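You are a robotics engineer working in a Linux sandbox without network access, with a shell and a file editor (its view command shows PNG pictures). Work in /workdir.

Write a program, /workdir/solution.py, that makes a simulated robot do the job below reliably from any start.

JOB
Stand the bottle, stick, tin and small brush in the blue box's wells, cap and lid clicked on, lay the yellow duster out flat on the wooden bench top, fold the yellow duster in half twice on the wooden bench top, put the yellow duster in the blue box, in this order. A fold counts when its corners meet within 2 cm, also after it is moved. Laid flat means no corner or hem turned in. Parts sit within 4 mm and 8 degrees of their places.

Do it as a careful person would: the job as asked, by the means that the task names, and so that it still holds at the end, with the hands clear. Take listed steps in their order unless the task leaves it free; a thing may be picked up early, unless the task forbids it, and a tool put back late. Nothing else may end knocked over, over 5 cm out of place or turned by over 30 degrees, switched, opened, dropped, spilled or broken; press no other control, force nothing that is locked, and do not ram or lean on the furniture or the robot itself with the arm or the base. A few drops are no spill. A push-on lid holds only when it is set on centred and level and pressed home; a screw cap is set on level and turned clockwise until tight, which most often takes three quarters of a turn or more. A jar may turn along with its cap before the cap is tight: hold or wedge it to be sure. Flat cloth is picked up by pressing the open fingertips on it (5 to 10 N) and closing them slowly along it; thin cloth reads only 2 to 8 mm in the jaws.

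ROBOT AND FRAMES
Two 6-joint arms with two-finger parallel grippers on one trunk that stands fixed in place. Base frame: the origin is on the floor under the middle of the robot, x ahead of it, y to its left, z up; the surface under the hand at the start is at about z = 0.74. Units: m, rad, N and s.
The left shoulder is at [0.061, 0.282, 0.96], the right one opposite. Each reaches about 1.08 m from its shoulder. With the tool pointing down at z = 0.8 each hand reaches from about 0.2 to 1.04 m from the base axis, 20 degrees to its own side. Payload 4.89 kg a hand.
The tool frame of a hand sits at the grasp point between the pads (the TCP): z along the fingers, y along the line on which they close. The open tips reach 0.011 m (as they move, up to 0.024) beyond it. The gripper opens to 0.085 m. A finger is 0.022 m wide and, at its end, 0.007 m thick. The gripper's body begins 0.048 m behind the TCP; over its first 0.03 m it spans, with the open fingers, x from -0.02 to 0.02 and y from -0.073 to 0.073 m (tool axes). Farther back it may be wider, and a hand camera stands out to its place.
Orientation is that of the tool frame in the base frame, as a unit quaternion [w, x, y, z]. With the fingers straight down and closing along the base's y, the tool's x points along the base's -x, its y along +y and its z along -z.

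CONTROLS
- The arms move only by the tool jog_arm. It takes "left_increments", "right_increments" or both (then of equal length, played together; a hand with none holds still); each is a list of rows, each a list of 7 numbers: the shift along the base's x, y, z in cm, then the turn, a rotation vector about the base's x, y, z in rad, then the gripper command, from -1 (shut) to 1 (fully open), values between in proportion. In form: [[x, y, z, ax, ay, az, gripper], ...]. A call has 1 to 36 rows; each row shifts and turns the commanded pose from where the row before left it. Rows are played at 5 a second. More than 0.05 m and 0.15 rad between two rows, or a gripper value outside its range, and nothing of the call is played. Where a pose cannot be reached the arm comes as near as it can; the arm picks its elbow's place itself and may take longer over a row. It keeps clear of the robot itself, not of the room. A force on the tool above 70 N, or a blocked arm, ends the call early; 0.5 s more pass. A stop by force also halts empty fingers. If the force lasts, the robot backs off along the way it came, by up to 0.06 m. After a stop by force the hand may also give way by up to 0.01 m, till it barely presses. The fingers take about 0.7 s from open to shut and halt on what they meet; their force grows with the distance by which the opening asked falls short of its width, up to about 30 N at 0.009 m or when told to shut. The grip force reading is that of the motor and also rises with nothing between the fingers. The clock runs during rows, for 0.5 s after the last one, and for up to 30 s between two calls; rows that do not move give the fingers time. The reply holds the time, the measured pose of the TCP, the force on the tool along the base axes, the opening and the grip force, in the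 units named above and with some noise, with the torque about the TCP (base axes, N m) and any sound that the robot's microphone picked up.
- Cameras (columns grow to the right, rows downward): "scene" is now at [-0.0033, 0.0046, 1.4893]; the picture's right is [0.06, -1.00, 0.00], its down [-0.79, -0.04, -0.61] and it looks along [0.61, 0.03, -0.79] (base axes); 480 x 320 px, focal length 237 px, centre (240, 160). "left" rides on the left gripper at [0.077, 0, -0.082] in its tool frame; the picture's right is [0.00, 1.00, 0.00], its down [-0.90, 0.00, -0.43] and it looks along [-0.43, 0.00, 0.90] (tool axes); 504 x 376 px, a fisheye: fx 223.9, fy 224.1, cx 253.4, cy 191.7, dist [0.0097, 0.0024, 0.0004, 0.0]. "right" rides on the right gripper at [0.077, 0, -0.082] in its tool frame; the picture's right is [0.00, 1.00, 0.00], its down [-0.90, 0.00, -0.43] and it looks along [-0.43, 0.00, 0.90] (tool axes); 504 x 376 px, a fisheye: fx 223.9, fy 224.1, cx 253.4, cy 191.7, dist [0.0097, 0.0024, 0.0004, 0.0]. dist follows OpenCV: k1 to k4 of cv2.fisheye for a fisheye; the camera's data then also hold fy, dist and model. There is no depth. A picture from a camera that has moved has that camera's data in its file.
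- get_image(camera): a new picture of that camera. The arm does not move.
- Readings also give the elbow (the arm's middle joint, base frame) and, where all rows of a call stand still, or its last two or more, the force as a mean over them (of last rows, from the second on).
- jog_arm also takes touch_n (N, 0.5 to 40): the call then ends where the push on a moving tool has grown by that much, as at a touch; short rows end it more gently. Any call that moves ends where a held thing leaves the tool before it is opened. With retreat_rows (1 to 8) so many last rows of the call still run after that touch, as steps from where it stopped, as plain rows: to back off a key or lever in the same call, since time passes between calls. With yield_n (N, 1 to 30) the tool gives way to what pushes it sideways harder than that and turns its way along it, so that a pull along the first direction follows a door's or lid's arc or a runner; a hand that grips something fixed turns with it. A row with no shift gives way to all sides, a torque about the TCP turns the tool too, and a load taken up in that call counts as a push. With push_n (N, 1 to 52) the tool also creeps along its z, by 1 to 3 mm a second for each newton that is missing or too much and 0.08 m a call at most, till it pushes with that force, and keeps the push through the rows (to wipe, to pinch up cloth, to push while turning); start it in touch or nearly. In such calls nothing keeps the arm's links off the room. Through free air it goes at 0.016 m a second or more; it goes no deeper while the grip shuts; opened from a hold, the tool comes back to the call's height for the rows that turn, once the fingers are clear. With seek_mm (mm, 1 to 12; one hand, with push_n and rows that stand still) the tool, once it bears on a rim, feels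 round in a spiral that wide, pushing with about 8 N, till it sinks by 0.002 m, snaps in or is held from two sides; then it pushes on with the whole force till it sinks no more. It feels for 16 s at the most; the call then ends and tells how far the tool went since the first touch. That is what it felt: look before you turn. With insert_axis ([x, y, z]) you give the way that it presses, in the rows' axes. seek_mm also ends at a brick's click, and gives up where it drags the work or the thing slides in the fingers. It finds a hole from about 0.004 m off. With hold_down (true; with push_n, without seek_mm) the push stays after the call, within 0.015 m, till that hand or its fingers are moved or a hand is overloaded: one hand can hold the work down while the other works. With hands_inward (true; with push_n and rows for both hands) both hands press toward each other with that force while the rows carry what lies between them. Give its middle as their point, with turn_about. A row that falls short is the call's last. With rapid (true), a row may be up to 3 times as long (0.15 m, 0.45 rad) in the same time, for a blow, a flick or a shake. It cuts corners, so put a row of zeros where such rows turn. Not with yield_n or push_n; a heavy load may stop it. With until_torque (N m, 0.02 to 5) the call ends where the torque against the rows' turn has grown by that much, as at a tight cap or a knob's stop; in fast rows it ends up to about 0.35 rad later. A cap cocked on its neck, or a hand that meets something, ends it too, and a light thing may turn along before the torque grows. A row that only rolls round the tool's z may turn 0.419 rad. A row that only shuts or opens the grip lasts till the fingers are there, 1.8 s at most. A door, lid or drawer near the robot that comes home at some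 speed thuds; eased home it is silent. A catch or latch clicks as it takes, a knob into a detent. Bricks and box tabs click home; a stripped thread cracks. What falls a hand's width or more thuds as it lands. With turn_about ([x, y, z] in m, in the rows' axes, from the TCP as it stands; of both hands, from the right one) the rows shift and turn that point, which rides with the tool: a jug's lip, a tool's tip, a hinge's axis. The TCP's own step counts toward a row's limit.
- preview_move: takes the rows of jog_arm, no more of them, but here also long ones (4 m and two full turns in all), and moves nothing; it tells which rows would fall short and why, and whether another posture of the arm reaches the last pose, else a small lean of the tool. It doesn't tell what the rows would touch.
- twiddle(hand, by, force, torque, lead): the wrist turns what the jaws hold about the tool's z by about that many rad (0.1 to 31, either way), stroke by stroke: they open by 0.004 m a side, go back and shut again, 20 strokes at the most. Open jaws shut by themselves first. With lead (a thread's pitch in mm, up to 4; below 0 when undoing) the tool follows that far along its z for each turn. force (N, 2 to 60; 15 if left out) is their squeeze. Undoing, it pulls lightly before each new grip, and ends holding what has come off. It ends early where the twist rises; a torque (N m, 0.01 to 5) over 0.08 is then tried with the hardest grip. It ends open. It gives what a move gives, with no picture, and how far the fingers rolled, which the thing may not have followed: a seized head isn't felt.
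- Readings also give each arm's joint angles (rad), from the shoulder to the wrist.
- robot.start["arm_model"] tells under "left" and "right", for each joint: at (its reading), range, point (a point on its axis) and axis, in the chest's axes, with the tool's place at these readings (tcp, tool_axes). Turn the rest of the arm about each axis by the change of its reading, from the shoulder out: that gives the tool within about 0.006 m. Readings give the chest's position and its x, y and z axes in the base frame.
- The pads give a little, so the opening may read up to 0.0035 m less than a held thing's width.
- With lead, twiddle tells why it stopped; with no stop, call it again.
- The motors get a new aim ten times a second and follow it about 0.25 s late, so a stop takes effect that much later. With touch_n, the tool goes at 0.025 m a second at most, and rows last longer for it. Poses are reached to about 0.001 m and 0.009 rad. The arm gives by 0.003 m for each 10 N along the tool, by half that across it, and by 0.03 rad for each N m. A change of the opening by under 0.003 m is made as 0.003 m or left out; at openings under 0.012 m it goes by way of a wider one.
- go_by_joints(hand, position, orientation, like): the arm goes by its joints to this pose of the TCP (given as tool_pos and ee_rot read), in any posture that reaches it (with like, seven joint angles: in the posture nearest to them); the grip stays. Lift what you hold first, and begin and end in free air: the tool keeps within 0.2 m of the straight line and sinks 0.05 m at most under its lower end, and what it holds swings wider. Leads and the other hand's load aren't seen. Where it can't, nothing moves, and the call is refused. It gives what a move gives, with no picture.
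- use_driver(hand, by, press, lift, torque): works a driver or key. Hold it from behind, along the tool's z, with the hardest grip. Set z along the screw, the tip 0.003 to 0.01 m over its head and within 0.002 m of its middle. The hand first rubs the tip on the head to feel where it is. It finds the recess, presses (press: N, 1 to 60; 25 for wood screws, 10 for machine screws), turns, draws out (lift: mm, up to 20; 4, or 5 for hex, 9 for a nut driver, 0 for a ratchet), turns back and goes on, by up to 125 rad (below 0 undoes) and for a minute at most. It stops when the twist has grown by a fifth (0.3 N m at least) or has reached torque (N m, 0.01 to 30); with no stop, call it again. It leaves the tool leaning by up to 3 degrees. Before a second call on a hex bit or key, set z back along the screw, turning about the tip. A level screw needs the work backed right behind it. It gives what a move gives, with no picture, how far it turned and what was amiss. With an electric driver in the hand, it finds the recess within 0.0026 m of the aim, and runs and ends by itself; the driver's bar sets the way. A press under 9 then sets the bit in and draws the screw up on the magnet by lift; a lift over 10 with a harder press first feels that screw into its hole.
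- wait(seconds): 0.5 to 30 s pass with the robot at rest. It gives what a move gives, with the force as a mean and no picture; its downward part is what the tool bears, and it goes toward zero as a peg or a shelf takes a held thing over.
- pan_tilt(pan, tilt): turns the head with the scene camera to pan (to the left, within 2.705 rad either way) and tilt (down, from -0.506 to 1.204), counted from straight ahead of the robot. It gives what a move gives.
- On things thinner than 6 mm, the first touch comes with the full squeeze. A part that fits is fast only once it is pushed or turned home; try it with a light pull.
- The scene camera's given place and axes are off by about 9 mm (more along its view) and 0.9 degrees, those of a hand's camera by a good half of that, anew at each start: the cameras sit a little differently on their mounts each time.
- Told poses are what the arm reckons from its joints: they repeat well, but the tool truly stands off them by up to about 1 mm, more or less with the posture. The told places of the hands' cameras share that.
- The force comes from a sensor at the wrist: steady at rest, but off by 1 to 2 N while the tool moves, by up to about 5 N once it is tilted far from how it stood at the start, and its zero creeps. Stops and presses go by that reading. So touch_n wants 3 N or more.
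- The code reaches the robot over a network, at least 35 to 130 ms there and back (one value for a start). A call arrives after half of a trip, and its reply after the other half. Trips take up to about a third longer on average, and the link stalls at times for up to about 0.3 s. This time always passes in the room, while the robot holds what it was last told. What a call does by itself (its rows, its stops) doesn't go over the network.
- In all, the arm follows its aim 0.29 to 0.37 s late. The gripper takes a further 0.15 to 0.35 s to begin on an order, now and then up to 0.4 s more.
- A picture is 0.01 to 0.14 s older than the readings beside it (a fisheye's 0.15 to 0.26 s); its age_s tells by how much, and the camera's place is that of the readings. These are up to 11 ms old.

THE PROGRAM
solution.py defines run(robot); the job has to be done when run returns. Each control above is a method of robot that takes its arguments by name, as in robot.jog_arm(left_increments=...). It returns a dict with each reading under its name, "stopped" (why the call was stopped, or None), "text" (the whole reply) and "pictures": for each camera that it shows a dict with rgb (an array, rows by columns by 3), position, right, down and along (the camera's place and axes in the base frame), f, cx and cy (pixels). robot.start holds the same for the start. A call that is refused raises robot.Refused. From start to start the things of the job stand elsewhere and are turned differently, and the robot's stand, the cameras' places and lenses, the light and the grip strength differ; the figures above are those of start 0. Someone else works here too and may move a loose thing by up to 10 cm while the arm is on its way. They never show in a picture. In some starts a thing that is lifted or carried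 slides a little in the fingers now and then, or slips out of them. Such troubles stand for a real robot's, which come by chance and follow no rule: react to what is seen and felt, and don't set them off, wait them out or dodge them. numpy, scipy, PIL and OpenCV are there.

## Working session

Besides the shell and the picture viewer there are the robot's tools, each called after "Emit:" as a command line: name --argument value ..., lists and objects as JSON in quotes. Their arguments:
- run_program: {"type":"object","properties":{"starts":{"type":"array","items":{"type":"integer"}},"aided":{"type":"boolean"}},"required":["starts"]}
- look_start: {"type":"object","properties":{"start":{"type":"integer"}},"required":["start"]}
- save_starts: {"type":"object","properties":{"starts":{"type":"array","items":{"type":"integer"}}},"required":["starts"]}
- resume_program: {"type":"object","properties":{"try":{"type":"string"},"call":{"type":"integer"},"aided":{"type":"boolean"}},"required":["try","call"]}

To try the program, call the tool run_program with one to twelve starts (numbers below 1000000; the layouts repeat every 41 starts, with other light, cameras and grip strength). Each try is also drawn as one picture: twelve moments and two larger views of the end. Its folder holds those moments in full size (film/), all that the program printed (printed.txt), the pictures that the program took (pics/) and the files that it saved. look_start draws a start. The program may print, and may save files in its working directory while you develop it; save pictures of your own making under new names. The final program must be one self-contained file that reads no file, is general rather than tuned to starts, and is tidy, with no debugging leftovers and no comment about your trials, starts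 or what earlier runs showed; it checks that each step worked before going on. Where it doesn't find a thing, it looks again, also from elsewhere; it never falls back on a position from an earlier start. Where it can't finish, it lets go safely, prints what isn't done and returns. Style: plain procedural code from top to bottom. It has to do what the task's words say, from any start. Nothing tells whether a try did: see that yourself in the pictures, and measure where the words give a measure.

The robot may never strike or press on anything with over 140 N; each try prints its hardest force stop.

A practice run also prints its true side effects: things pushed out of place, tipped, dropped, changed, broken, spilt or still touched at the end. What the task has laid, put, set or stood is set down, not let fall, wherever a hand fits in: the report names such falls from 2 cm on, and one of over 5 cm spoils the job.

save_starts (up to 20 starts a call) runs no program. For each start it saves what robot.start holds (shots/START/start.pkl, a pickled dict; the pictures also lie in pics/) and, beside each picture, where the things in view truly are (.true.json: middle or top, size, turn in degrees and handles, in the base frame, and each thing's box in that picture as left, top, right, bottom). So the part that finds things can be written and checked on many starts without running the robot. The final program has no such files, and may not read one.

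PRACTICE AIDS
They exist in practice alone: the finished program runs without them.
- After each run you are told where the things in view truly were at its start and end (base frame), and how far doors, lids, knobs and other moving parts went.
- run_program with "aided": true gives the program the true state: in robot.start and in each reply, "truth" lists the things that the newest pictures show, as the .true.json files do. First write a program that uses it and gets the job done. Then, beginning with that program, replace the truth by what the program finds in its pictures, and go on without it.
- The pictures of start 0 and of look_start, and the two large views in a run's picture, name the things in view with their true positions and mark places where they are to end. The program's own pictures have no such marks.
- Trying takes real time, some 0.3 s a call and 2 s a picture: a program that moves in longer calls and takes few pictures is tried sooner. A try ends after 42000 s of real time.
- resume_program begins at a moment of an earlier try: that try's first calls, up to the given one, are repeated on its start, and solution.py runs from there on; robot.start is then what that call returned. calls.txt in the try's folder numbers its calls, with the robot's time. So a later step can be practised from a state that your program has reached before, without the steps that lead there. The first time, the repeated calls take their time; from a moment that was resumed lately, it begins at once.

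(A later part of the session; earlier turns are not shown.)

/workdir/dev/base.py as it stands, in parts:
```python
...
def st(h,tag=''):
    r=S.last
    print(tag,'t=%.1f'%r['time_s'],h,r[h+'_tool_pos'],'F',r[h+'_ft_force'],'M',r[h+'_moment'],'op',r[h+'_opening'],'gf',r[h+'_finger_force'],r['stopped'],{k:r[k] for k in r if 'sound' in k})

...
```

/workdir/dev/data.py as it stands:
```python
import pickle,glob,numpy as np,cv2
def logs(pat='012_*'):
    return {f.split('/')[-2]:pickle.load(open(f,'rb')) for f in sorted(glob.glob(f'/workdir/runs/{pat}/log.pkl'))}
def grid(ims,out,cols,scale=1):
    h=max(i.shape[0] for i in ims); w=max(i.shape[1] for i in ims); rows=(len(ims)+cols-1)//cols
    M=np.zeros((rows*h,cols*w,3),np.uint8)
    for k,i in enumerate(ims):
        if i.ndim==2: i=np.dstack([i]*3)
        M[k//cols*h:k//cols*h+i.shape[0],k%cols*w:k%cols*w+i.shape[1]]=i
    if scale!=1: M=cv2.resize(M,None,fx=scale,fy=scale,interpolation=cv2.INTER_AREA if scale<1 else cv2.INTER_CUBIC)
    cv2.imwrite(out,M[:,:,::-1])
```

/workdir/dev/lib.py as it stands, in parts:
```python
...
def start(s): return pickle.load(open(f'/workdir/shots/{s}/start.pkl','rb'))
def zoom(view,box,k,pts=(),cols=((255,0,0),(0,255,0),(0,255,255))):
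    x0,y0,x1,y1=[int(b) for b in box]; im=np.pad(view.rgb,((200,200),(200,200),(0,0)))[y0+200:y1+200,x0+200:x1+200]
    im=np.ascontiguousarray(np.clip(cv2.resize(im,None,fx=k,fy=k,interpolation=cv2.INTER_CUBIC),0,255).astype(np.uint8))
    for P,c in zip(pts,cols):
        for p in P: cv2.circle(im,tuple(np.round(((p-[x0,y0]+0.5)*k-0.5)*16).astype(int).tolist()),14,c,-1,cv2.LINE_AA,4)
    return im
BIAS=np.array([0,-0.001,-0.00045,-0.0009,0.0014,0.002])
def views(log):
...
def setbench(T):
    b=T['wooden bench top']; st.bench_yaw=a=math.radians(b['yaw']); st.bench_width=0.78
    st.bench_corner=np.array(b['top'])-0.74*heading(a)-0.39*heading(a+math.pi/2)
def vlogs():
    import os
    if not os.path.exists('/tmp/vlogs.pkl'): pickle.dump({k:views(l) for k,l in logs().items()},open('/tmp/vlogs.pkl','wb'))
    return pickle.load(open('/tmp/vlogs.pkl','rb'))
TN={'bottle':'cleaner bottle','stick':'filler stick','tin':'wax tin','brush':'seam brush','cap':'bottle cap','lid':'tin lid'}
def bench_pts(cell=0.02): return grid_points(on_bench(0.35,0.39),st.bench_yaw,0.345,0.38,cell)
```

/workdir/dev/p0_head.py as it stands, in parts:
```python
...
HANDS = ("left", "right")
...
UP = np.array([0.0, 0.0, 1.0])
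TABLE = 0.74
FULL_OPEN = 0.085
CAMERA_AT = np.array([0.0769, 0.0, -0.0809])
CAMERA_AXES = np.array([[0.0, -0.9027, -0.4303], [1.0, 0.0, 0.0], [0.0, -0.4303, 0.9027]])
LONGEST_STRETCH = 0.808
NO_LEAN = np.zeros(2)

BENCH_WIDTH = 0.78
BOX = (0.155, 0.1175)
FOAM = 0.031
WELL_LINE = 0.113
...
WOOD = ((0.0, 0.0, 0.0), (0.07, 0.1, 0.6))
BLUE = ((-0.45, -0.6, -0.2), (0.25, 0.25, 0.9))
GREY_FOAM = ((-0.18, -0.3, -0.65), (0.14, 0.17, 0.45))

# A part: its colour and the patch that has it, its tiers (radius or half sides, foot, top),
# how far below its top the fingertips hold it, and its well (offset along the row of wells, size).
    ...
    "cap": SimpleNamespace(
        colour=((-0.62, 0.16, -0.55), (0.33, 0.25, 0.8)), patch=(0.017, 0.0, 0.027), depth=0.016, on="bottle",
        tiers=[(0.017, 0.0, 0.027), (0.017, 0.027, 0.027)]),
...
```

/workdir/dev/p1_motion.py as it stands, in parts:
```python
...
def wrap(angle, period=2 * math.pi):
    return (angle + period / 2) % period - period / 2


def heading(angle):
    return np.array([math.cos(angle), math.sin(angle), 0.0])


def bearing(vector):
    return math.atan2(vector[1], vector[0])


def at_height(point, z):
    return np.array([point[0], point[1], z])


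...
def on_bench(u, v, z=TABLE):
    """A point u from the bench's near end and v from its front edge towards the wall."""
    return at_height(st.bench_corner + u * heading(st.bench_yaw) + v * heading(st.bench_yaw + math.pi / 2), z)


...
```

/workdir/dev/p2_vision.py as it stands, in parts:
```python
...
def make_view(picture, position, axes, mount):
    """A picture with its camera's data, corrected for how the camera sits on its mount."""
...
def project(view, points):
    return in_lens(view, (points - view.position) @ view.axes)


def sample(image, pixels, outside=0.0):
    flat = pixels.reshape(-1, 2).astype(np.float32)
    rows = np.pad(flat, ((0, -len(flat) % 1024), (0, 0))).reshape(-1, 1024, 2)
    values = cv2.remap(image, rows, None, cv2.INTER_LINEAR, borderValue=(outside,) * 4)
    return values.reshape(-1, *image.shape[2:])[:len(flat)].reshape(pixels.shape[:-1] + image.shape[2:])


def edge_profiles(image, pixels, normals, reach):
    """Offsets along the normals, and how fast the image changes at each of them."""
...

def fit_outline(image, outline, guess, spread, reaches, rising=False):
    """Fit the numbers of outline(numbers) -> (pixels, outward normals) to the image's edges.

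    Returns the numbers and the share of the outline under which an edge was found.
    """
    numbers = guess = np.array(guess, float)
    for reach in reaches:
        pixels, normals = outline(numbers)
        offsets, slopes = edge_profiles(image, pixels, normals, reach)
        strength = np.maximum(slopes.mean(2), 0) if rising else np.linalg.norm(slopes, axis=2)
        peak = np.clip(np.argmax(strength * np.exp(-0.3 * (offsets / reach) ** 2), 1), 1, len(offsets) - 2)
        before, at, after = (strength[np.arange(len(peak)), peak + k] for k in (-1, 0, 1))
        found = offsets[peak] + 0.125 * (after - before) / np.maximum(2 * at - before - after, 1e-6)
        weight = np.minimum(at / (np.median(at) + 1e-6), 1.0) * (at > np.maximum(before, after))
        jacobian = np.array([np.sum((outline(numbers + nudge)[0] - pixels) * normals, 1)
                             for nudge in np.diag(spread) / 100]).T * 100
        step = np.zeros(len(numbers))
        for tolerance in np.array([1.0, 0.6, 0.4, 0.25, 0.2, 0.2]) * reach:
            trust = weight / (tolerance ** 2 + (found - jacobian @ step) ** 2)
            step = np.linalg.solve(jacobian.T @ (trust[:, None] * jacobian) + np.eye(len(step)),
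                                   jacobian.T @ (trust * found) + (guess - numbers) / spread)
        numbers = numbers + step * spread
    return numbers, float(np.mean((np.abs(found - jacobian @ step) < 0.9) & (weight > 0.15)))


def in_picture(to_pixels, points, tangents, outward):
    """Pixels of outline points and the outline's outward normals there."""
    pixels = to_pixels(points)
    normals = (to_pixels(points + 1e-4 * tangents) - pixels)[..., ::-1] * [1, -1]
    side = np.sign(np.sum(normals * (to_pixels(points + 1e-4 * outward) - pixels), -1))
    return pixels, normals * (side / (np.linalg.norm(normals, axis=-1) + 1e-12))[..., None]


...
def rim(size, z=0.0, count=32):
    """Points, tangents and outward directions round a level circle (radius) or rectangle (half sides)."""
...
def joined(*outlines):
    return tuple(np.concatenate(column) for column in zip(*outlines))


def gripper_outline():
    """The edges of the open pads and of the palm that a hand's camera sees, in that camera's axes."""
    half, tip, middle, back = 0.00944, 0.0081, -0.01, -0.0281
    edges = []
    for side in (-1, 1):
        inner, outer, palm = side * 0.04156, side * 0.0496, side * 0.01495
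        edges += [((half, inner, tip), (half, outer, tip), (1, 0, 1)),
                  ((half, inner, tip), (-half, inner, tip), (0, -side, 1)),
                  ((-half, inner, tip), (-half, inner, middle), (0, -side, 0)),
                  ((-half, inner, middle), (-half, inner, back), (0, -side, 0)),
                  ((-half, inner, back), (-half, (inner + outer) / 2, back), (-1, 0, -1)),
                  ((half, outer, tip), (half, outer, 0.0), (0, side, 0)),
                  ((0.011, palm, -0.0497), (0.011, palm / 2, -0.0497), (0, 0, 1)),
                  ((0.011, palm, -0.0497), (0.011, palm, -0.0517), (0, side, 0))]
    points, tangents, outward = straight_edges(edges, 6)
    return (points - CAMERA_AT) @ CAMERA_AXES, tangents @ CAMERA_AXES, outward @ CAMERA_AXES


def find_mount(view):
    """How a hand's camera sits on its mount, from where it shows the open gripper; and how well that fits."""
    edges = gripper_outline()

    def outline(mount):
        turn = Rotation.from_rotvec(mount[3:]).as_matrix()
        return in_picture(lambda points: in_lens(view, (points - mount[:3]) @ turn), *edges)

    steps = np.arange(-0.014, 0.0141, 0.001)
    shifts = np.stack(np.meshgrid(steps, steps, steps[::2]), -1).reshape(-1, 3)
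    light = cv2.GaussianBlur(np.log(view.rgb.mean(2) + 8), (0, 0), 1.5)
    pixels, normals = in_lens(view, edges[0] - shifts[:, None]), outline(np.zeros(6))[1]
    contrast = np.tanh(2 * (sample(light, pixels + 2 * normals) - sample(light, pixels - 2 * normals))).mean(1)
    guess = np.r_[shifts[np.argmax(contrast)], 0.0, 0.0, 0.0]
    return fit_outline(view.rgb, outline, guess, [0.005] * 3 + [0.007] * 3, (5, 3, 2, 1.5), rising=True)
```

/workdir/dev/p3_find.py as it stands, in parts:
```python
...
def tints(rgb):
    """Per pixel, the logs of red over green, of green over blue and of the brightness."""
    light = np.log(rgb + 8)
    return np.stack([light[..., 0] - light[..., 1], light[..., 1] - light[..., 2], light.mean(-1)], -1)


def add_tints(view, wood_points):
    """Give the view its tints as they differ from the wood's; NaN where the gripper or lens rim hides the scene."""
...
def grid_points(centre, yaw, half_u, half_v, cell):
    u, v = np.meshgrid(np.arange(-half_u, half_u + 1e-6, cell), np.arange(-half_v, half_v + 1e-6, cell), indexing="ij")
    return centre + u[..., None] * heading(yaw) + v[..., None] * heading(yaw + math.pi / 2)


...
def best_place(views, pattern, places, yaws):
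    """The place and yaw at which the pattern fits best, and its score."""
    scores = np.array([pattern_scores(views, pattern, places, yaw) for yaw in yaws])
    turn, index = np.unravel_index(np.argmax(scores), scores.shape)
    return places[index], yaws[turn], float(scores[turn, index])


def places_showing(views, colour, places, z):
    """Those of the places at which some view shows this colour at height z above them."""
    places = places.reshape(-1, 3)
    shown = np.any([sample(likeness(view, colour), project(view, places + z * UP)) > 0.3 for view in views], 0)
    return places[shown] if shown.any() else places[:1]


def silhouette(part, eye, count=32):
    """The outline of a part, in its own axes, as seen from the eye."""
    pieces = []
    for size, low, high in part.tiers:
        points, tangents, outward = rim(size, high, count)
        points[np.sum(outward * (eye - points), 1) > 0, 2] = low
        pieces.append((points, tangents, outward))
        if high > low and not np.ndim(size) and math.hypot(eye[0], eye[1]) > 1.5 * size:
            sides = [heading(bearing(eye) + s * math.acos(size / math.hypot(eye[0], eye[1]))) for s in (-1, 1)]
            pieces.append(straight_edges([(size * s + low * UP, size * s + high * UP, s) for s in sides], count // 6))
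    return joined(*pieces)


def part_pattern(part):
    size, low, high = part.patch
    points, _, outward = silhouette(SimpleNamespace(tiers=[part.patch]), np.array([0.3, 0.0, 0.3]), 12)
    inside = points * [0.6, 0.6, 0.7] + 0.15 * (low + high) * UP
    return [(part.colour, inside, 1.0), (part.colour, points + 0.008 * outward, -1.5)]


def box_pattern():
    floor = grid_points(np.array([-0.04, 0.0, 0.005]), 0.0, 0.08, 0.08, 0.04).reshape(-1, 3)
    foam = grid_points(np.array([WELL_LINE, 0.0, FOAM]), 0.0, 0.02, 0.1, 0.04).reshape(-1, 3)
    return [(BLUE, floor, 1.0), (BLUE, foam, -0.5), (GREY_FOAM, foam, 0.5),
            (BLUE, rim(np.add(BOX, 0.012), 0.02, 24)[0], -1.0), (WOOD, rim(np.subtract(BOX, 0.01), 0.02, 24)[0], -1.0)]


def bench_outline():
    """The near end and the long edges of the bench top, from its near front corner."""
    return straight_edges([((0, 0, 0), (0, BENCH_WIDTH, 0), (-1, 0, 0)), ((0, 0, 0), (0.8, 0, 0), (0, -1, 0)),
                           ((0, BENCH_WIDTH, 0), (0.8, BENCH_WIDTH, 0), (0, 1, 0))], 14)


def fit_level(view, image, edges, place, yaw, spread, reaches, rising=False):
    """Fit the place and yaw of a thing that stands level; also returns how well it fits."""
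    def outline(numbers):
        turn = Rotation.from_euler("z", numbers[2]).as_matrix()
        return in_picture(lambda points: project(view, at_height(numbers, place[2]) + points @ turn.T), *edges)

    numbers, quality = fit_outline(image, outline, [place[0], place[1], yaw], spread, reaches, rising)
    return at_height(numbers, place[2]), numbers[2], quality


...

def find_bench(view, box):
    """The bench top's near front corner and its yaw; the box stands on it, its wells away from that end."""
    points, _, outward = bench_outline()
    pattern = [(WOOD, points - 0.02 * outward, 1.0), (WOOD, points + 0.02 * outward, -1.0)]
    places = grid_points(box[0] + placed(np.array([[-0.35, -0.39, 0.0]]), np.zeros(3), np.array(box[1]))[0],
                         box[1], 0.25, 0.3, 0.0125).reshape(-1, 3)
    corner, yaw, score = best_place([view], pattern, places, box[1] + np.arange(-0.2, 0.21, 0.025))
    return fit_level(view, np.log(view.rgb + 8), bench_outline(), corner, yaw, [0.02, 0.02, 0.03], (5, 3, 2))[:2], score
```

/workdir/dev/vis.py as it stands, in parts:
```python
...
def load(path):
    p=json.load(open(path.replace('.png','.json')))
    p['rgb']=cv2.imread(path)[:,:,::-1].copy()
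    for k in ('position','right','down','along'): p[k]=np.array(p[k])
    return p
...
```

```bash
cd /workdir/dev; python3 - <<'E'
s=open('p0_head.py').read()
s=s.replace('CAMERA_AT = np.array([0.0769, 0.0, -0.0809])','CAMERA_AT = np.array([0.078, 0.0, -0.0809])')
s=s.replace('''GREY_FOAM =''','''YELLOW = ((0.04, 0.75, -0.45), (0.17, 0.4, 1.0))
GREEN = ((-0.55, 0.05, -0.4), (0.3, 0.25, 0.9))
BROWN = ((0.15, -0.15, -0.95), (0.3, 0.25, 0.5))
GREY_FOAM =''')
s=s.replace('''colour=((-0.62, 0.16, -0.55), (0.33, 0.25, 0.8))''','colour=((-0.55, 0.1, -0.4), (0.36, 0.3, 0.9))')
s=s.replace('NO_LEAN = np.zeros(2)\n','''NO_LEAN = np.zeros(2)
PARK = {"left": np.array([0.45, 0.36, 1.02]), "right": np.array([0.42, -0.5, 1.02])}
LOOKOUTS = (("right", 0.42, 0.3), ("left", 0.34, 0.58), ("left", 0.16, 0.5), ("left", 0.16, 0.24))
''')
open('p0_head.py','w').write(s)
s=open('p2_vision.py').read()
s=s.replace('''    half, tip, middle, back = 0.00944, 0.0081, -0.01, -0.0281
''','''    near, far, tip, middle, back = 0.01054, -0.00834, 0.0081, -0.01, -0.0281
''').replace('(-half,','(far,').replace('(half,','(near,').replace('(0.011, palm','(0.0121, palm')
open('p2_vision.py','w').write(s)
s=open('lib.py').read()
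s=s.replace('BIAS=np.array([0,-0.001,-0.00045,-0.0009,0.0014,0.002])','BIAS=np.zeros(6)').replace('; st.bench_width=0.78','')
open('lib.py','w').write(s)

s=open('p3_find.py').read()
s=s.replace('''def silhouette(part, eye, count=32):
    """The outline of a part, in its own axes, as seen from the eye."""
    pieces = []
    for size, low, high in part.tiers:''','''def silhouette(tiers, eye, count=32):
    """The outline of a part, in its own axes, as seen from the eye."""
    pieces = []
    for size, low, high in tiers:''')
s=s.replace('''silhouette(SimpleNamespace(tiers=[part.patch]), np.array''','''silhouette([part.patch], np.array''')
s=s.replace('''    return [(part.colour, inside, 1.0), (part.colour, points + 0.008 * outward, -1.5)]
''','''    pattern = [(part.colour, inside, 1.0), (part.colour, points + 0.008 * outward, -1.5)]
    if part is PARTS["tin"]:
        pattern += [(BROWN, rim(0.024, 0.018, 12)[0][[0, 1, -2, -1]], 0.4), (YELLOW, points + 0.008 * outward, -0.5)]
    return pattern
''')
s=s[:s.index('def find_bench')]+'''def find_bench(views, near, yaw, span):
    """Set the bench top's near front corner and its yaw, searching within span of a first guess."""
    points, _, outward = bench_outline()
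    gap = span / 12
    pattern = [(WOOD, points - gap * outward, 1.0), (WOOD, points + gap * outward, -1.0)]
    places = grid_points(near, yaw, span, span, span / 20).reshape(-1, 3)
    corner, yaw, score = best_place(views, pattern, places, yaw + np.linspace(-0.8, 0.8, 17) * span)
    fits = [fit_level(view, np.log(view.rgb + 8), bench_outline(), corner, yaw, [gap, gap, gap], (5, 3, 2))
            for view in views]
    st.bench_corner, st.bench_yaw, _ = max(fits, key=lambda fit: fit[2])
    return score > 0.3


def bench_points(cell):
    """A grid over the part of the bench top that the hands can reach."""
    return grid_points(on_bench(0.33, BENCH_WIDTH / 2), st.bench_yaw, 0.325, BENCH_WIDTH / 2 - 0.005, cell)


def in_box(u, v, z):
    return st.box + u * heading(st.box_yaw) + v * heading(st.box_yaw + math.pi / 2) + z * UP


def on_ground(points):
    """The points, set on what lies under them: the bench top, the box's floor or its foam."""
    u, v = ((points - st.box) @ heading(st.box_yaw + turn) for turn in (0, math.pi / 2))
    height = np.where((np.abs(u) < BOX[0]) & (np.abs(v) < BOX[1]), np.where(u > 0.073, FOAM, 0.004), 0.0)
    return points * [1, 1, 0] + (TABLE + height)[..., None] * UP


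def fit_box(view, reaches):
    """Correct the box's place from its empty wells; tells whether they showed where they should."""
    wells = [part.well for name, part in PARTS.items() if part.well and name not in st.done]
    edges = [rim(size, FOAM) for _, size in wells]
    edges = joined(*[(points + [WELL_LINE, v, 0], *rest) for (v, _), (points, *rest) in zip(wells, edges)])
    place, yaw, quality = fit_level(view, np.log(view.rgb + 8), edges, st.box, st.box_yaw, [0.005, 0.005, 0.03],
                                    reaches, rising=True)
    if quality > 0.35:
        st.box, st.box_yaw = place, yaw
    return quality > 0.35


def fit_part(view, name, place, rotation, spread, hidden=0.0):
    """Fit a part's place and rotation to its edges, leaving out what is below the height hidden."""
    part = PARTS[name]
    edges = silhouette(part.tiers, rotation.inv().apply(view.position - place))
    edges = [column[edges[0][:, 2] >= hidden] for column in edges]
    middle = (part.height - part.depth) * UP

    def moved(numbers):
        turned = rotation * Rotation.from_rotvec(numbers[3:])
        return place + rotation.apply(middle + numbers[:3]) - turned.apply(middle), turned

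    def outline(numbers):
        foot, turned = moved(numbers)
        return in_picture(lambda points: project(view, foot + turned.apply(points)), *edges)

    if name == "brush":
        image = -tints(cv2.GaussianBlur(view.rgb, (0, 0), 1.0))[..., :1].repeat(3, 2)
    else:
        image = np.log(view.rgb + 8)
    size = view.focal[0] / np.linalg.norm(view.position - place - part.height * UP)
    reaches = [max(2.0, round(size * metres)) for metres in (0.004, 0.003, 0.002, 0.001)]
    numbers, quality = fit_outline(image, outline, np.zeros(6), np.add(spread, 1e-5), reaches, name == "brush")
    return (*moved(numbers), quality)


def find_part(views, name, places):
    """The best of these places for the part, its yaw there and the score."""
    part = PARTS[name]
    places = places_showing(views, part.colour, places, part.patch[2] - 0.004)
    yaws = np.arange(18) * math.pi / 18 if name == "brush" else [None]
    place, yaw, score = best_place(views, part_pattern(part), places, yaws)
    return place, yaw or 0.0, score


def measure_part(view, name, near, hidden=0.0):
    """The place and yaw of a part that stands close to near, or None if the view does not show it."""
    place, yaw, score = find_part([view], name, grid_points(near, 0.0, 0.024, 0.024, 0.0015))
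    place, rotation, quality = fit_part(view, name, place, Rotation.from_euler("z", yaw),
                                        [0.003, 0.003, 0, 0, 0, 0.1 * (name == "brush")], hidden)
    return (place, bearing(rotation.apply([1, 0, 0]))) if score > 0.15 and quality > 0.3 else None
'''
open('p3_find.py','w').write(s)
s=open('p0_head.py').read()
s=s[:s.index('# A part:')]+'''# A part: its height, its colour and the patch that has it, its tiers (radius or half sides, foot, top),
# how far below its top the fingertips hold it, and either its well (offset along the row of wells, size)
# or the part that it closes and how high its foot sits above that part's.
PARTS = {
    "bottle": SimpleNamespace(
        height=0.1, colour=((-0.11, -0.2, 0.0), (0.1, 0.14, 0.55)), patch=(0.019, 0.0, 0.075),
        tiers=[(0.019, 0.0, 0.068), (0.014, 0.088, 0.088), (0.0065, 0.1, 0.1)],
        depth=0.048, well=(0.0805, 0.0203)),
    "stick": SimpleNamespace(
        height=0.058, colour=((0.7, -0.16, -0.5), (0.42, 0.25, 0.9)), patch=(0.0105, 0.006, 0.058),
        tiers=[(0.0105, 0.0, 0.058), (0.0105, 0.058, 0.058)],
        depth=0.024, well=(0.0294, 0.01126)),
    "tin": SimpleNamespace(
        height=0.038, colour=((0.0, 0.24, 0.18), (0.11, 0.17, 0.35)), patch=(0.02, 0.038, 0.038),
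        tiers=[(0.024, 0.0, 0.029), (0.0212, 0.038, 0.038)],
        depth=0.017, well=(-0.0256, 0.0253)),
    "brush": SimpleNamespace(
        height=0.034, colour=((0.12, 0.08, -0.15), (0.07, 0.16, 0.5)), patch=((0.0275, 0.0135), 0.03, 0.03),
        tiers=[((0.0275, 0.0135), 0.017, 0.032)],
        depth=0.013, well=(-0.0856, (0.0289, 0.0149))),
    "cap": SimpleNamespace(
        height=0.027, colour=((-0.55, 0.1, -0.4), (0.36, 0.3, 0.9)), patch=(0.017, 0.0, 0.027),
        tiers=[(0.017, 0.0, 0.027), (0.017, 0.027, 0.027)],
        depth=0.016, well=None, closes=("bottle", 0.078)),
    "lid": SimpleNamespace(
        height=0.011, colour=((-0.14, -0.24, 0.2), (0.1, 0.17, 0.5)), patch=(0.025, 0.011, 0.011),
        tiers=[(0.025, 0.011, 0.011)],
        depth=0.008, well=None, closes=("tin", 0.03)),
}

'''
open('p0_head.py','w').write(s)
E
rm /tmp/vlogs.pkl; cat > t4.py <<'E'
from lib import *
L=vlogs(); from collections import defaultdict
R=defaultdict(list); ims=[]
for k,log in L.items():
    T=log[-1]['truth']; setbench(T)
    for n in PARTS:
      for e in log:
        if e['tag']!=TN[n]: continue
        v=add_tints(e['v'],bench_pts()); c=at_height(T[TN[n]]['centre'],TABLE)
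        place, yaw, score = find_part([v], n, grid_points(c+[0.007,-0.005,0], 0.0, 0.024, 0.024, 0.0015))
        p,r,q=fit_part(v,n,place,Rotation.from_euler("z", yaw),[0.003, 0.003, 0, 0, 0, 0.1 * (n == "brush")])
        d=e['rot'].T@(p-c)*1000; d0=e['rot'].T@(place-c)*1000
        R[n].append([d0[0],d0[1],d[0],d[1],np.degrees(wrap(bearing(r.apply([1,0,0]))-np.radians(T[TN[n]]['yaw']),math.pi)) if n=='brush' else 0,score,q])
for n,x in R.items():
    x=np.array(x); print('%-7s'%n,len(x),'mean',x.mean(0),'sd',x.std(0)[:5],'min',x.min(0)[5:])
E
python3 t4.py
```

```text
bottle  8 mean [-3.34 -4.11 -2.36 -1.49  0.    0.65  0.27] sd [4.66 4.04 4.97 2.89 0.  ] min [0.41 0.12]
stick   8 mean [-4.73 -1.37 -0.23 -0.3   0.    0.73  0.3 ] sd [0.98 0.54 1.64 0.56 0.  ] min [0.67 0.11]
tin     8 mean [-4.55 -0.92 -1.23 -0.35  0.    1.04  0.33] sd [0.94 2.04 1.32 0.44 0.  ] min [0.97 0.2 ]
brush   8 mean [ 0.71 -1.92  0.46 -1.1   0.47  0.77  0.43] sd [1.78 2.18 1.5  1.63 1.23] min [0.74 0.25]
cap     8 mean [-2.67 -2.61 -0.95 -1.84  0.    0.72  0.3 ] sd [2.69 1.66 2.18 2.2  0.  ] min [0.51 0.07]
lid     8 mean [ 2.69 -1.77  0.32 -1.29  0.    0.78  0.35] sd [4.19 3.49 2.18 2.12 0.  ] min [0.76 0.09]
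```

```bash
cd /workdir/dev; rm -f /tmp/m.png; cat > t5.py <<'E'
from lib import *
L=vlogs(); ims=[]
for k in ['012_start9','012_start26']:
    log=L[k]; T=log[-1]['truth']; setbench(T)
    for n in PARTS:
      for e in log:
        if e['tag']!=TN[n]: continue
        v=add_tints(e['v'],bench_pts()); c=at_height(T[TN[n]]['centre'],TABLE)
        place, yaw, score = find_part([v], n, grid_points(c+[0.007,-0.005,0], 0.0, 0.024, 0.024, 0.0015))
        p,r,q=fit_part(v,n,place,Rotation.from_euler("z", yaw),[0.003, 0.003, 0, 0, 0, 0.1 * (n == "brush")])
        P=lambda p,r: project(v,p+r.apply(silhouette(PARTS[n].tiers,r.inv().apply(v.position-p))[0]))
        m=project(v,c+UP*PARTS[n].height*.6); w=45 if n!='bottle' else 60
        ims.append(zoom(v,(m[0]-w,m[1]-w,m[0]+w,m[1]+w),120/w,[P(p,r),P(c,Rotation.from_euler('z',np.radians(T[TN[n]]['yaw'])))])); print(n,q,1000*(p-c))
grid(ims,'/tmp/m.png',6)
E
python3 t5.py
```

```text
bottle 0.12264150943396226 [ 0.82 -4.42 -0.  ]
stick 0.2972972972972973 [ 0.28  0.54 -0.  ]
tin 0.3108108108108108 [ 1.46 -1.53 -0.  ]
brush 0.46875 [-0.29 -0.8  -0.  ]
cap 0.06756756756756757 [ 3.7  -2.52 -0.  ]
lid 0.09375 [-1.21 -4.57  0.  ]
bottle 0.32075471698113206 [ 0.81 -0.85  0.  ]
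stick 0.22972972972972974 [-0.25 -0.52 -0.  ]
tin 0.20270270270270271 [ 2.95 -2.17 -0.  ]
brush 0.5 [-0.34 -0.1   0.  ]
cap 0.2702702702702703 [ 2.64 -3.74 -0.  ]
lid 0.59375 [-1.41  1.28 -0.  ]
```

View /tmp/m.png

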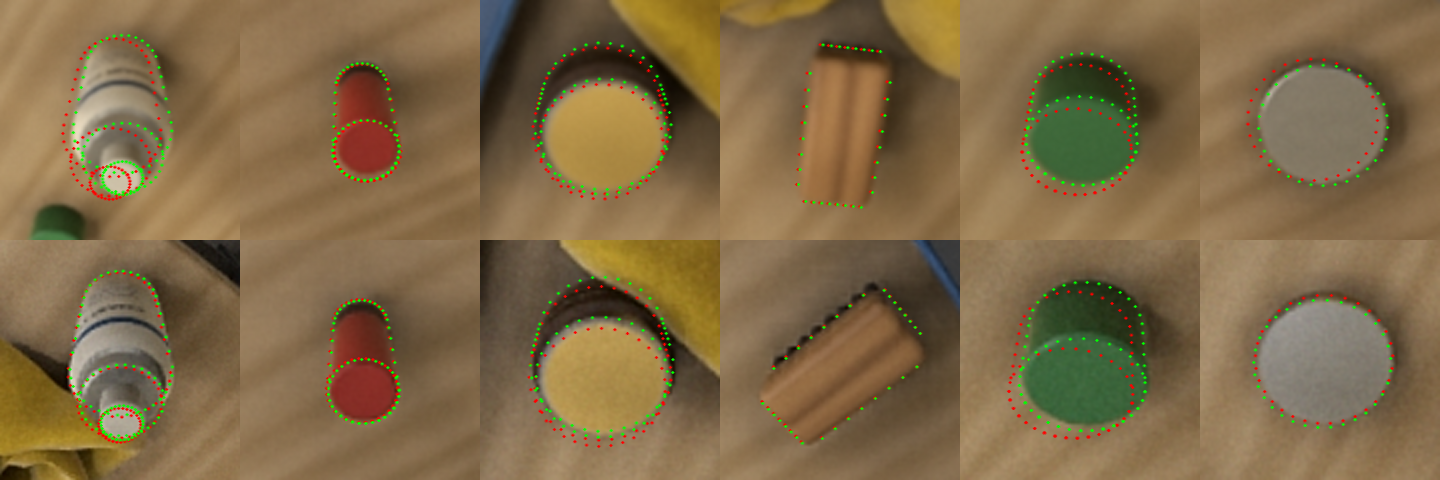

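```bash
cd /workdir/dev; cat > t6.py <<'E'
from lib import *
L=vlogs(); log=L['012_start9']; T=log[-1]['truth']; setbench(T); n='lid'
e=[e for e in log if e['tag']==TN[n]][0]; v=add_tints(e['v'],bench_pts()); c=at_height(T[TN[n]]['centre'],TABLE)
place, yaw, score = find_part([v], n, grid_points(c+[0.007,-0.005,0], 0.0, 0.024, 0.024, 0.0015)); print(1000*(place-c))
for p in (place,c):
    px,nr=in_picture(lambda q:project(v,p+q),*silhouette(PARTS[n].tiers,v.position-p))
    o,s=edge_profiles(np.log(v.rgb+8),px,nr,7); s=np.linalg.norm(s,axis=2); print(o[s.argmax(1)],s.max(1)*10)
E
python3 t6.py
```

```text
[-3.5 -6.5  0. ]
[ 1.75  2.75  4.    4.5   5.    5.5   5.75  5.5   5.    4.25  2.5   1.   -0.5  -2.   -3.5  -4.5  -5.   -5.25 -5.75 -6.25 -6.5  -6.75 -6.5  -6.5  -6.   -5.25 -5.   -4.5
 -3.5  -2.25 -0.5   0.75] [1.94 1.83 2.04 2.28 2.07 2.52 3.23 3.83 4.73 4.1  3.11 3.59 4.11 4.37 3.99 2.98 2.99 3.65 4.29 4.8  4.69 4.87 4.08 3.03 2.23 1.96 2.15 1.99 1.45 1.06 1.44 2.  ]
[-1.25 -0.75 -1.25 -1.25 -1.25 -1.   -0.75 -0.75 -0.75 -0.25 -0.25 -0.5  -0.75 -0.75 -0.75 -1.   -1.   -0.5   0.5   0.5   0.75  0.75  0.5   0.5   0.25 -0.5  -1.   -1.
 -1.25 -1.   -1.   -1.  ] [1.94 2.07 2.18 2.07 2.25 2.61 3.12 3.65 4.53 4.9  4.22 3.35 3.69 4.22 4.27 4.36 4.06 2.83 3.61 4.38 4.92 4.88 3.82 2.33 1.97 1.95 1.82 1.28 1.33 1.86 1.99 2.02]
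```

```bash
cd /workdir/dev; python3 - <<'E'
s=open('p3_find.py').read()
old=s[s.index('def part_pattern'):s.index('def box_pattern')]
new='''def part_pattern(part):
    """The part's colour within its patch and none of it round about."""
    size, low, high = part.patch
    points, _, outward = silhouette([part.patch], np.array([0.3, 0.0, 0.3]), 12)
    middle = (low + high) / 2 * UP
    inside = np.r_[points - 0.002 * outward, middle + (points - middle) * 0.5]
    outside = np.r_[points + 0.003 * outward, points + 0.009 * outward]
    pattern = [(part.colour, inside, 1.0), (part.colour, outside, -1.5)]
    if part is PARTS["tin"]:
        pattern += [(BROWN, rim(0.024, 0.018, 12)[0][[0, 1, -2, -1]], 0.4), (YELLOW, outside, -0.5)]
    return pattern


'''
s=s.replace(old,new).replace('for metres in (0.004, 0.003, 0.002, 0.001)','for metres in (0.006, 0.004, 0.002, 0.001)')
open('p3_find.py','w').write(s)
E
python3 t4.py; cat > t7.py <<'E'
from lib import *
from collections import defaultdict
L=vlogs(); R=defaultdict(list)
for k,log in L.items():
    T=log[-1]['truth']; setbench(T)
    for n in PARTS:
      for e in log:
        if e['tag']!=TN[n]: continue
        v=e['v']; c=at_height(T[TN[n]]['centre'],TABLE); r=Rotation.from_euler('z',np.radians(T[TN[n]]['yaw'])); eye=r.inv().apply(v.position-c)
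        im=np.log(v.rgb+8) if n!='brush' else -tints(cv2.GaussianBlur(v.rgb,(0,0),1.0))[...,:1].repeat(3,2)
        for i,t in enumerate(PARTS[n].tiers):
            E=silhouette([t],eye); px,nr=in_picture(lambda q:project(v,c+r.apply(q)),*E)
            o,s=edge_profiles(im,px,nr,3); s=np.linalg.norm(s,axis=2); f=o[s.argmax(1)]
            mm=f*np.linalg.norm(v.position-c-t[2]*UP)/224*1000; cs=E[2]@heading(bearing(eye))
            for nm,m in (('near',cs>0.7),('side',abs(cs)<0.5),('far',cs<-0.7)):
                if m.any(): R[n,i,nm]+=list(mm[m])
for n,p in PARTS.items():
    for i,t in enumerate(p.tiers): print(n,t,' '.join('%s %s'%(nm,np.percentile(R[n,i,nm],[25,50,75])) for nm in('near','side','far')))
E
python3 t7.py
```

```text
bottle  8 mean [-3.59 -0.37 -1.49  0.12  0.    0.48  0.38] sd [4.26 3.21 4.34 1.59 0.  ] min [0.23 0.2 ]
stick   8 mean [-0.03 -0.06  1.52  0.33  0.    0.61  0.34] sd [0.75 0.63 0.6  0.61 0.  ] min [0.55 0.26]
tin     8 mean [-1.21  0.22  0.61  0.25  0.    0.9   0.43] sd [0.95 0.88 0.48 0.39 0.  ] min [0.8  0.38]
brush   8 mean [-0.8  -0.69  0.25 -0.36  0.66  0.67  0.48] sd [0.67 1.07 0.48 0.99 1.25] min [0.58 0.34]
cap     8 mean [-0.14 -0.16  0.76  0.78  0.    0.62  0.52] sd [0.98 0.67 0.68 0.35 0.  ] min [0.4  0.34]
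lid     8 mean [ 0.5  -0.18  0.12  0.35  0.    0.75  0.5 ] sd [0.83 0.53 0.57 0.79 0.  ] min [0.73 0.41]
bottle (0.019, 0.0, 0.068) near [-0.61 -0.37  0.23] side [-0.36  0.35  0.55] far [-2.2  -1.3   2.08]
bottle (0.014, 0.088, 0.088) near [-1.35 -0.16  0.66] side [-1.33 -0.5   0.88] far [-1.01 -0.08  0.71]
bottle (0.0065, 0.1, 0.1) near [0.32 0.92 1.12] side [-0.45  0.31  0.74] far [-0.31  0.    0.32]
stick (0.0105, 0.0, 0.058) near [-0.96 -0.66 -0.42] side [-1.45 -0.83 -0.58] far [-1.66 -1.25 -0.8 ]
stick (0.0105, 0.058, 0.058) near [-1.59 -0.58  0.33] side [-1.16 -0.77 -0.4 ] far [-1.66 -1.25 -0.8 ]
tin (0.024, 0.0, 0.029) near [-2.15 -1.35 -0.68] side [-2.5  -1.56 -0.67] far [0.   0.45 1.31]
tin (0.0212, 0.038, 0.038) near [0.   0.44 0.94] side [-0.63 -0.21  0.43] far [-1.37 -0.89 -0.37]
brush ((0.0275, 0.0135), 0.017, 0.032) near [0.22 0.6  0.87] side [-0.8  -0.21  0.69] far [-0.51 -0.22  0.  ]
cap (0.017, 0.0, 0.027) near [-0.46 -0.23  0.23] side [-1.24 -0.68  0.  ] far [-1.4  -0.85 -0.44]
cap (0.017, 0.027, 0.027) near [0.   0.23 0.46] side [-1.13 -0.44  0.22] far [-1.4  -0.85 -0.44]
lid (0.025, 0.011, 0.011) near [-0.57 -0.24  0.24] side [-0.96 -0.5  -0.24] far [-1.39 -1.03 -0.73]
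```

```bash
cd /workdir/dev; sed -i 's/np.log(view.rgb + 8)/view.rgb/' p3_find.py; sed -i 's/im=np.log(v.rgb+8)/im=v.rgb/' t7.py; python3 t4.py; python3 t7.py
```

```text
bottle  8 mean [-3.59 -0.37 -1.24  0.29  0.    0.48  0.42] sd [4.26 3.21 4.17 1.86 0.  ] min [0.23 0.19]
stick   8 mean [-0.03 -0.06  1.41  0.18  0.    0.61  0.4 ] sd [0.75 0.63 0.65 0.37 0.  ] min [0.55 0.31]
tin     8 mean [-1.21  0.22  0.31  0.17  0.    0.9   0.41] sd [0.95 0.88 0.58 0.39 0.  ] min [0.8  0.28]
brush   8 mean [-0.8  -0.69  0.25 -0.36  0.66  0.67  0.48] sd [0.67 1.07 0.48 0.99 1.25] min [0.58 0.34]
cap     8 mean [-0.14 -0.16  0.54  0.55  0.    0.62  0.58] sd [0.98 0.67 0.64 0.34 0.  ] min [0.4  0.43]
lid     8 mean [ 0.5  -0.18  0.04  0.22  0.    0.75  0.48] sd [0.83 0.53 0.69 0.91 0.  ] min [0.73 0.34]
bottle (0.019, 0.0, 0.068) near [-0.71 -0.27  0.23] side [-0.42  0.18  0.53] far [-2.19 -0.82  1.93]
bottle (0.014, 0.088, 0.088) near [-1.36 -0.48  0.65] side [-1.39 -0.79  0.74] far [-1.21 -0.17  0.51]
bottle (0.0065, 0.1, 0.1) near [-0.15  0.81  1.08] side [-0.62  0.    0.64] far [-0.31 -0.15  0.16]
stick (0.0105, 0.0, 0.058) near [-0.77 -0.56 -0.39] side [-1.19 -0.66 -0.39] far [-1.49 -1.12 -0.75]
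stick (0.0105, 0.058, 0.058) near [-1.57 -1.04 -0.2 ] side [-1.15 -0.59 -0.38] far [-1.49 -1.12 -0.75]
tin (0.024, 0.0, 0.029) near [-1.73 -1.12 -0.45] side [-2.59 -1.56 -0.51] far [-0.22  0.23  1.12]
tin (0.0212, 0.038, 0.038) near [-0.63  0.    0.43] side [-0.83 -0.23  0.21] far [-1.46 -1.06 -0.43]
brush ((0.0275, 0.0135), 0.017, 0.032) near [0.22 0.6  0.87] side [-0.8  -0.21  0.69] far [-0.51 -0.22  0.  ]
cap (0.017, 0.0, 0.027) near [-0.28 -0.1   0.44] side [-1.14 -0.5   0.  ] far [-1.18 -0.64 -0.22]
cap (0.017, 0.027, 0.027) near [-0.28  0.    0.44] side [-0.9  -0.23  0.23] far [-1.18 -0.64 -0.22]
lid (0.025, 0.011, 0.011) near [-0.96 -0.48  0.  ] side [-0.99 -0.73 -0.24] far [-1.45 -1.2  -0.77]
```

```bash
cd /workdir/dev; python3 - <<'E'
s=open('p0_head.py').read()
s=s.replace('tiers=[(0.0105, 0.0, 0.058), (0.0105, 0.058, 0.058)]','tiers=[(0.0097, 0.0, 0.0575), (0.0097, 0.0575, 0.0575)]')
s=s.replace('tiers=[(0.024, 0.0, 0.029), (0.0212, 0.038, 0.038)]','tiers=[(0.0228, 0.0, 0.029), (0.0207, 0.0375, 0.0375)]')
s=s.replace('tiers=[(0.017, 0.0, 0.027), (0.017, 0.027, 0.027)]','tiers=[(0.0166, 0.0, 0.0265), (0.0166, 0.0265, 0.0265)]')
s=s.replace('tiers=[(0.025, 0.011, 0.011)]','tiers=[(0.0243, 0.009, 0.0102)]')
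s=s.replace('(0.014, 0.088, 0.088), (0.0065, 0.1, 0.1)','(0.0135, 0.088, 0.088), (0.0067, 0.1, 0.1)')
for h,z in (('0.1,','0.019'),('0.058,','0.0105'),('0.038,','0.024'),('0.034,','(0.0275, 0.0135)'),('0.027,','0.017'),('0.011,','0.025')):
    s=s.replace('height=%s colour'%h,'size=%s, height=%s colour'%(z,h))
open('p0_head.py','w').write(s)
s=open('p3_find.py').read()
s=s.replace('''    return joined(*pieces)


def part_pattern''','''    edges = joined(*pieces)
    for size, _, high in tiers[1:]:
        share = (high - edges[0][:, 2:]) / (eye[2] - edges[0][:, 2:])
        shown = (share[:, 0] <= 0) | (np.hypot(*(edges[0] + share * (eye - edges[0]))[:, :2].T) > size + 0.001)
        edges = [column[shown] for column in edges]
    return edges


def part_pattern''')
open('p3_find.py','w').write(s)
E
python3 t4.py; rm -f /tmp/m.png; python3 - <<'E'
from lib import *
L=vlogs(); ims=[]; n='bottle'
for k,log in L.items():
    T=log[-1]['truth']; setbench(T)
    for e in log:
        if e['tag']!=TN[n]: continue
        v=add_tints(e['v'],bench_pts()); c=at_height(T[TN[n]]['centre'],TABLE)
        place, yaw, score = find_part([v], n, grid_points(c+[0.007,-0.005,0], 0.0, 0.024, 0.024, 0.0015))
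        p,r,q=fit_part(v,n,place,Rotation.from_euler("z", yaw),[0.003, 0.003, 0, 0, 0, 0.1 * (n == "brush")])
        P=lambda p,r: project(v,p+r.apply(silhouette(PARTS[n].tiers,r.inv().apply(v.position-p))[0]))
        m=project(v,c+UP*PARTS[n].height*.6); w=60
        ims.append(zoom(v,(m[0]-w,m[1]-w,m[0]+w,m[1]+w),180/w,[P(p,r),P(c,r)])); print(n,round(q,2),1000*(p-c),1000*(place-c))
grid(ims,'/tmp/m.png',4)
E
```

```text
bottle  8 mean [-3.59 -0.37 -0.93  0.37  0.    0.48  0.46] sd [4.26 3.21 4.2  1.94 0.  ] min [0.23 0.22]
stick   8 mean [-0.03 -0.06  0.18  0.18  0.    0.61  0.72] sd [0.75 0.63 0.57 0.41 0.  ] min [0.55 0.62]
tin     8 mean [-1.21  0.22  0.57  0.22  0.    0.9   0.53] sd [0.95 0.88 0.69 0.39 0.  ] min [0.8  0.46]
brush   8 mean [-0.8  -0.69  0.25 -0.36  0.66  0.67  0.48] sd [0.67 1.07 0.48 0.99 1.25] min [0.58 0.34]
cap     8 mean [-0.14 -0.16  0.22  0.36  0.    0.62  0.6 ] sd [0.98 0.67 0.58 0.36 0.  ] min [0.4  0.37]
lid     8 mean [ 0.5  -0.18  0.2   0.34  0.    0.75  0.79] sd [0.83 0.53 0.51 0.65 0.  ] min [0.73 0.62]
bottle 0.64 [-0.77 -0.08  0.  ] [ 1.  -0.5  0. ]
bottle 0.52 [-0.5  -0.56  0.  ] [ 2.5 -2.   0. ]
bottle 0.22 [13.2 -0.3 -0. ] [16.  1.  0.]
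bottle 0.51 [-0.98 -0.02  0.  ] [ 4. -2.  0.]
bottle 0.51 [-1.25  0.02 -0.  ] [-0.5 -0.5  0. ]
bottle 0.42 [-0.08 -0.49  0.  ] [-0.5 -2.   0. ]
bottle 0.39 [-0.7  -0.21 -0.  ] [ 2.5 -2.   0. ]
bottle 0.48 [-0.74 -0.38 -0.  ] [ 4.  -3.5  0. ]
```

View /tmp/m.png

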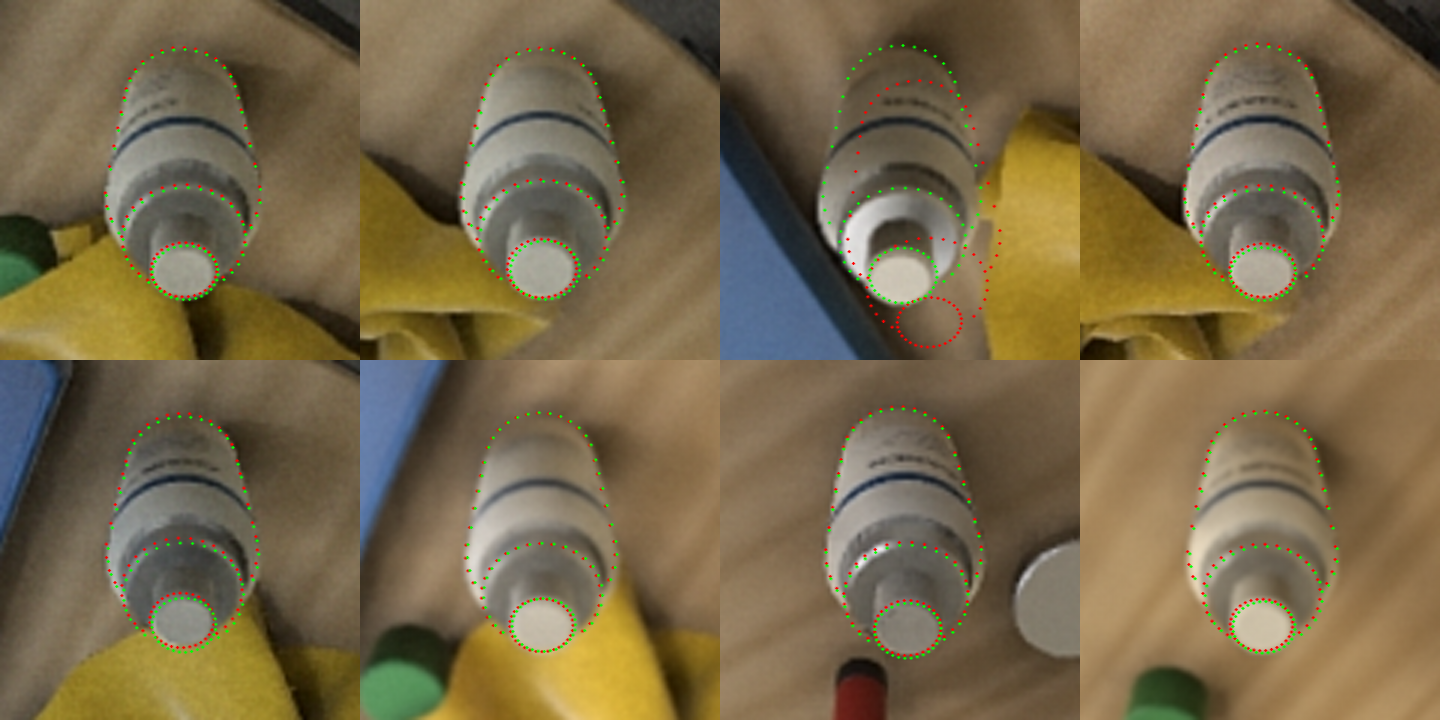

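```bash
cd /workdir/dev; python3 - <<'E'
s=open('p2_vision.py').read()
s=s.replace('''def fit_outline(image, outline, guess, spread, reaches, rising=False):
    """Fit the numbers of outline(numbers) -> (pixels, outward normals) to the image's edges.

    Returns the numbers and the share of the outline under which an edge was found.
    """
    numbers = guess = np.array(guess, float)
    for reach in reaches:
''','''def search_outline(image, outline, guess, spans, rising):
    """The numbers, each within its span of the guess, that lay the outline on the clearest edges."""
    pixels, normals = outline(guess)
    moves = np.array([outline(guess + nudge)[0] - pixels for nudge in np.diag(spans) / 100]) * 100
    counts = np.minimum(np.round(np.linalg.norm(moves, axis=2).mean(1) / 1.5), 14).astype(int)
    tries = np.stack(np.meshgrid(*[np.arange(-n, n + 1) / max(n, 1) for n in counts]), -1).reshape(-1, len(guess))
    tried = pixels + np.tensordot(tries, moves, 1)
    light = cv2.GaussianBlur(np.log(image + 8), (0, 0), 1.0)
    change = sample(light, tried + 1.5 * normals) - sample(light, tried - 1.5 * normals)
    clearness = np.tanh(3 * (change.mean(2) if rising else np.linalg.norm(change, axis=2))).mean(1)
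    return guess + tries[np.argmax(clearness)] * spans


def fit_outline(image, outline, guess, spans, spread, rising=False):
    """Fit the numbers of outline(numbers) -> (pixels, outward normals) to the image's edges.

    Returns the numbers and the share of the outline under which an edge was found.
    """
    spread = np.add(spread, 1e-5)
    numbers = guess = search_outline(image, outline, np.array(guess, float), np.array(spans, float), rising)
    for reach in (5, 3, 2, 1.5):
''')
old=s[s.index('    steps = np.arange(-0.014'):]
s=s.replace(old,'''    return fit_outline(view.rgb, outline, np.zeros(6), [0.011] * 3 + [0] * 3, [0.005] * 3 + [0.007] * 3, rising=True)
''')
open('p2_vision.py','w').write(s)
s=open('p3_find.py').read()
s=s.replace('''def fit_level(view, image, edges, place, yaw, spread, reaches, rising=False):''','''def fit_level(view, edges, place, yaw, spans, rising=False):''')
s=s.replace('''fit_outline(image, outline, [place[0], place[1], yaw], spread, reaches, rising)''','''fit_outline(view.rgb, outline, [place[0], place[1], yaw], spans, [0.005, 0.005, 0.02], rising)''')
s=s.replace('''    fits = [fit_level(view, view.rgb, bench_outline(), corner, yaw, [gap, gap, gap], (5, 3, 2))
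            for view in views]''','''    fits = [fit_level(view, bench_outline(), corner, yaw, [gap, gap, gap]) for view in views]''')
s=s.replace('def fit_box(view, reaches):','def fit_box(view):').replace('''fit_level(view, view.rgb, edges, st.box, st.box_yaw, [0.005, 0.005, 0.03],
                                    reaches, rising=True)''','''fit_level(view, edges, st.box, st.box_yaw, [0.012, 0.012, 0.04], rising=True)''')
old=s[s.index('    if name == "brush":\n        image'):s.index('def find_part')]
s=s.replace(old,'''    image = view.rgb
    if name == "brush":
        image = cv2.GaussianBlur(100 * ((image[..., [1, 1, 1]] + 8) / (image[..., :1] + 8)) ** 3, (0, 0), 1.0)
    numbers, quality = fit_outline(image, outline, np.zeros(6), spans, np.divide(spans, 3), name == "brush")
    return (*moved(numbers), quality)


''').replace('rotation, spread, hidden=0.0','rotation, spans, hidden=0.0').replace('[0.003, 0.003, 0, 0, 0, 0.1 * (name == "brush")]','[0.012, 0.012, 0, 0, 0, 0.2 * (name == "brush")]')
open('p3_find.py','w').write(s)
s=open('p0_head.py').read()
s=s.replace('patch=(0.019, 0.0, 0.075)','patch=(0.019, 0.01, 0.078)').replace('(0.0067, 0.1, 0.1)','(0.0067, 0.0995, 0.0995)')
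open('p0_head.py','w').write(s)
E
sed -i 's/\[0.003, 0.003, 0, 0, 0, 0.1 \* (n == "brush")\]/[0.012, 0.012, 0, 0, 0, 0.2 * (n == "brush")]/' t4.py; cp /tmp/vlogs.pkl /tmp/vlogs_old.pkl; rm /tmp/vlogs.pkl; time python3 t4.py; python3 - <<'E'
from lib import *
a=pickle.load(open('/tmp/vlogs_old.pkl','rb')); b=vlogs()
print([round(1000*np.abs(a[k][i]['v'].position-b[k][i]['v'].position).max(),2) for k in a for i in (1,-1)])
R=[]
for s in range(44):
    for h in HANDS:
        m,q=find_mount(make_view(start(s)['pictures'][h],np.zeros(3),np.eye(3),np.zeros(6))); R.append([*np.abs(m*1000),q])
R=np.array(R); print(R.max(0),np.sort(R[:,6])[:8])
E
```

```text
bottle  8 mean [-1.41 -1.57  0.2  -0.42  0.    0.49  0.38] sd [2.86 0.49 0.63 0.33 0.  ] min [0.25 0.3 ]
stick   8 mean [0.1  0.05 0.17 0.19 0.   0.61 0.62] sd [0.6  0.76 0.56 0.45 0.  ] min [0.55 0.53]
tin     8 mean [-1.21  0.22  0.57  0.26  0.    0.9   0.41] sd [0.95 0.88 0.67 0.42 0.  ] min [0.8  0.31]
brush   8 mean [-0.8  -0.69  0.24 -0.15 -0.3   0.67  0.38] sd [0.67 1.07 0.3  0.95 0.86] min [0.58 0.16]
cap     8 mean [ 0.32 -0.53  0.23  0.31  0.    0.62  0.52] sd [2.05 1.46 0.57 0.44 0.  ] min [0.4  0.34]
lid     8 mean [ 0.5  -0.18  0.2   0.39  0.    0.75  0.7 ] sd [0.83 0.53 0.54 0.59 0.  ] min [0.73 0.48]
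[np.float64(0.15), np.float64(0.01), np.float64(0.03), np.float64(0.0), np.float64(0.01), np.float64(0.0), np.float64(0.01), np.float64(0.02), np.float64(0.03), np.float64(0.04), np.float64(0.03), np.float64(0.19), np.float64(0.05), np.float64(0.01), np.float64(0.01), np.float64(0.13)]
[ 8.89  7.34 12.37 11.71 16.68 10.61  0.93] [0.28 0.31 0.48 0.57 0.62 0.64 0.65 0.66]
real	0m12.573s
user	0m12.964s
sys	0m2.615s
```

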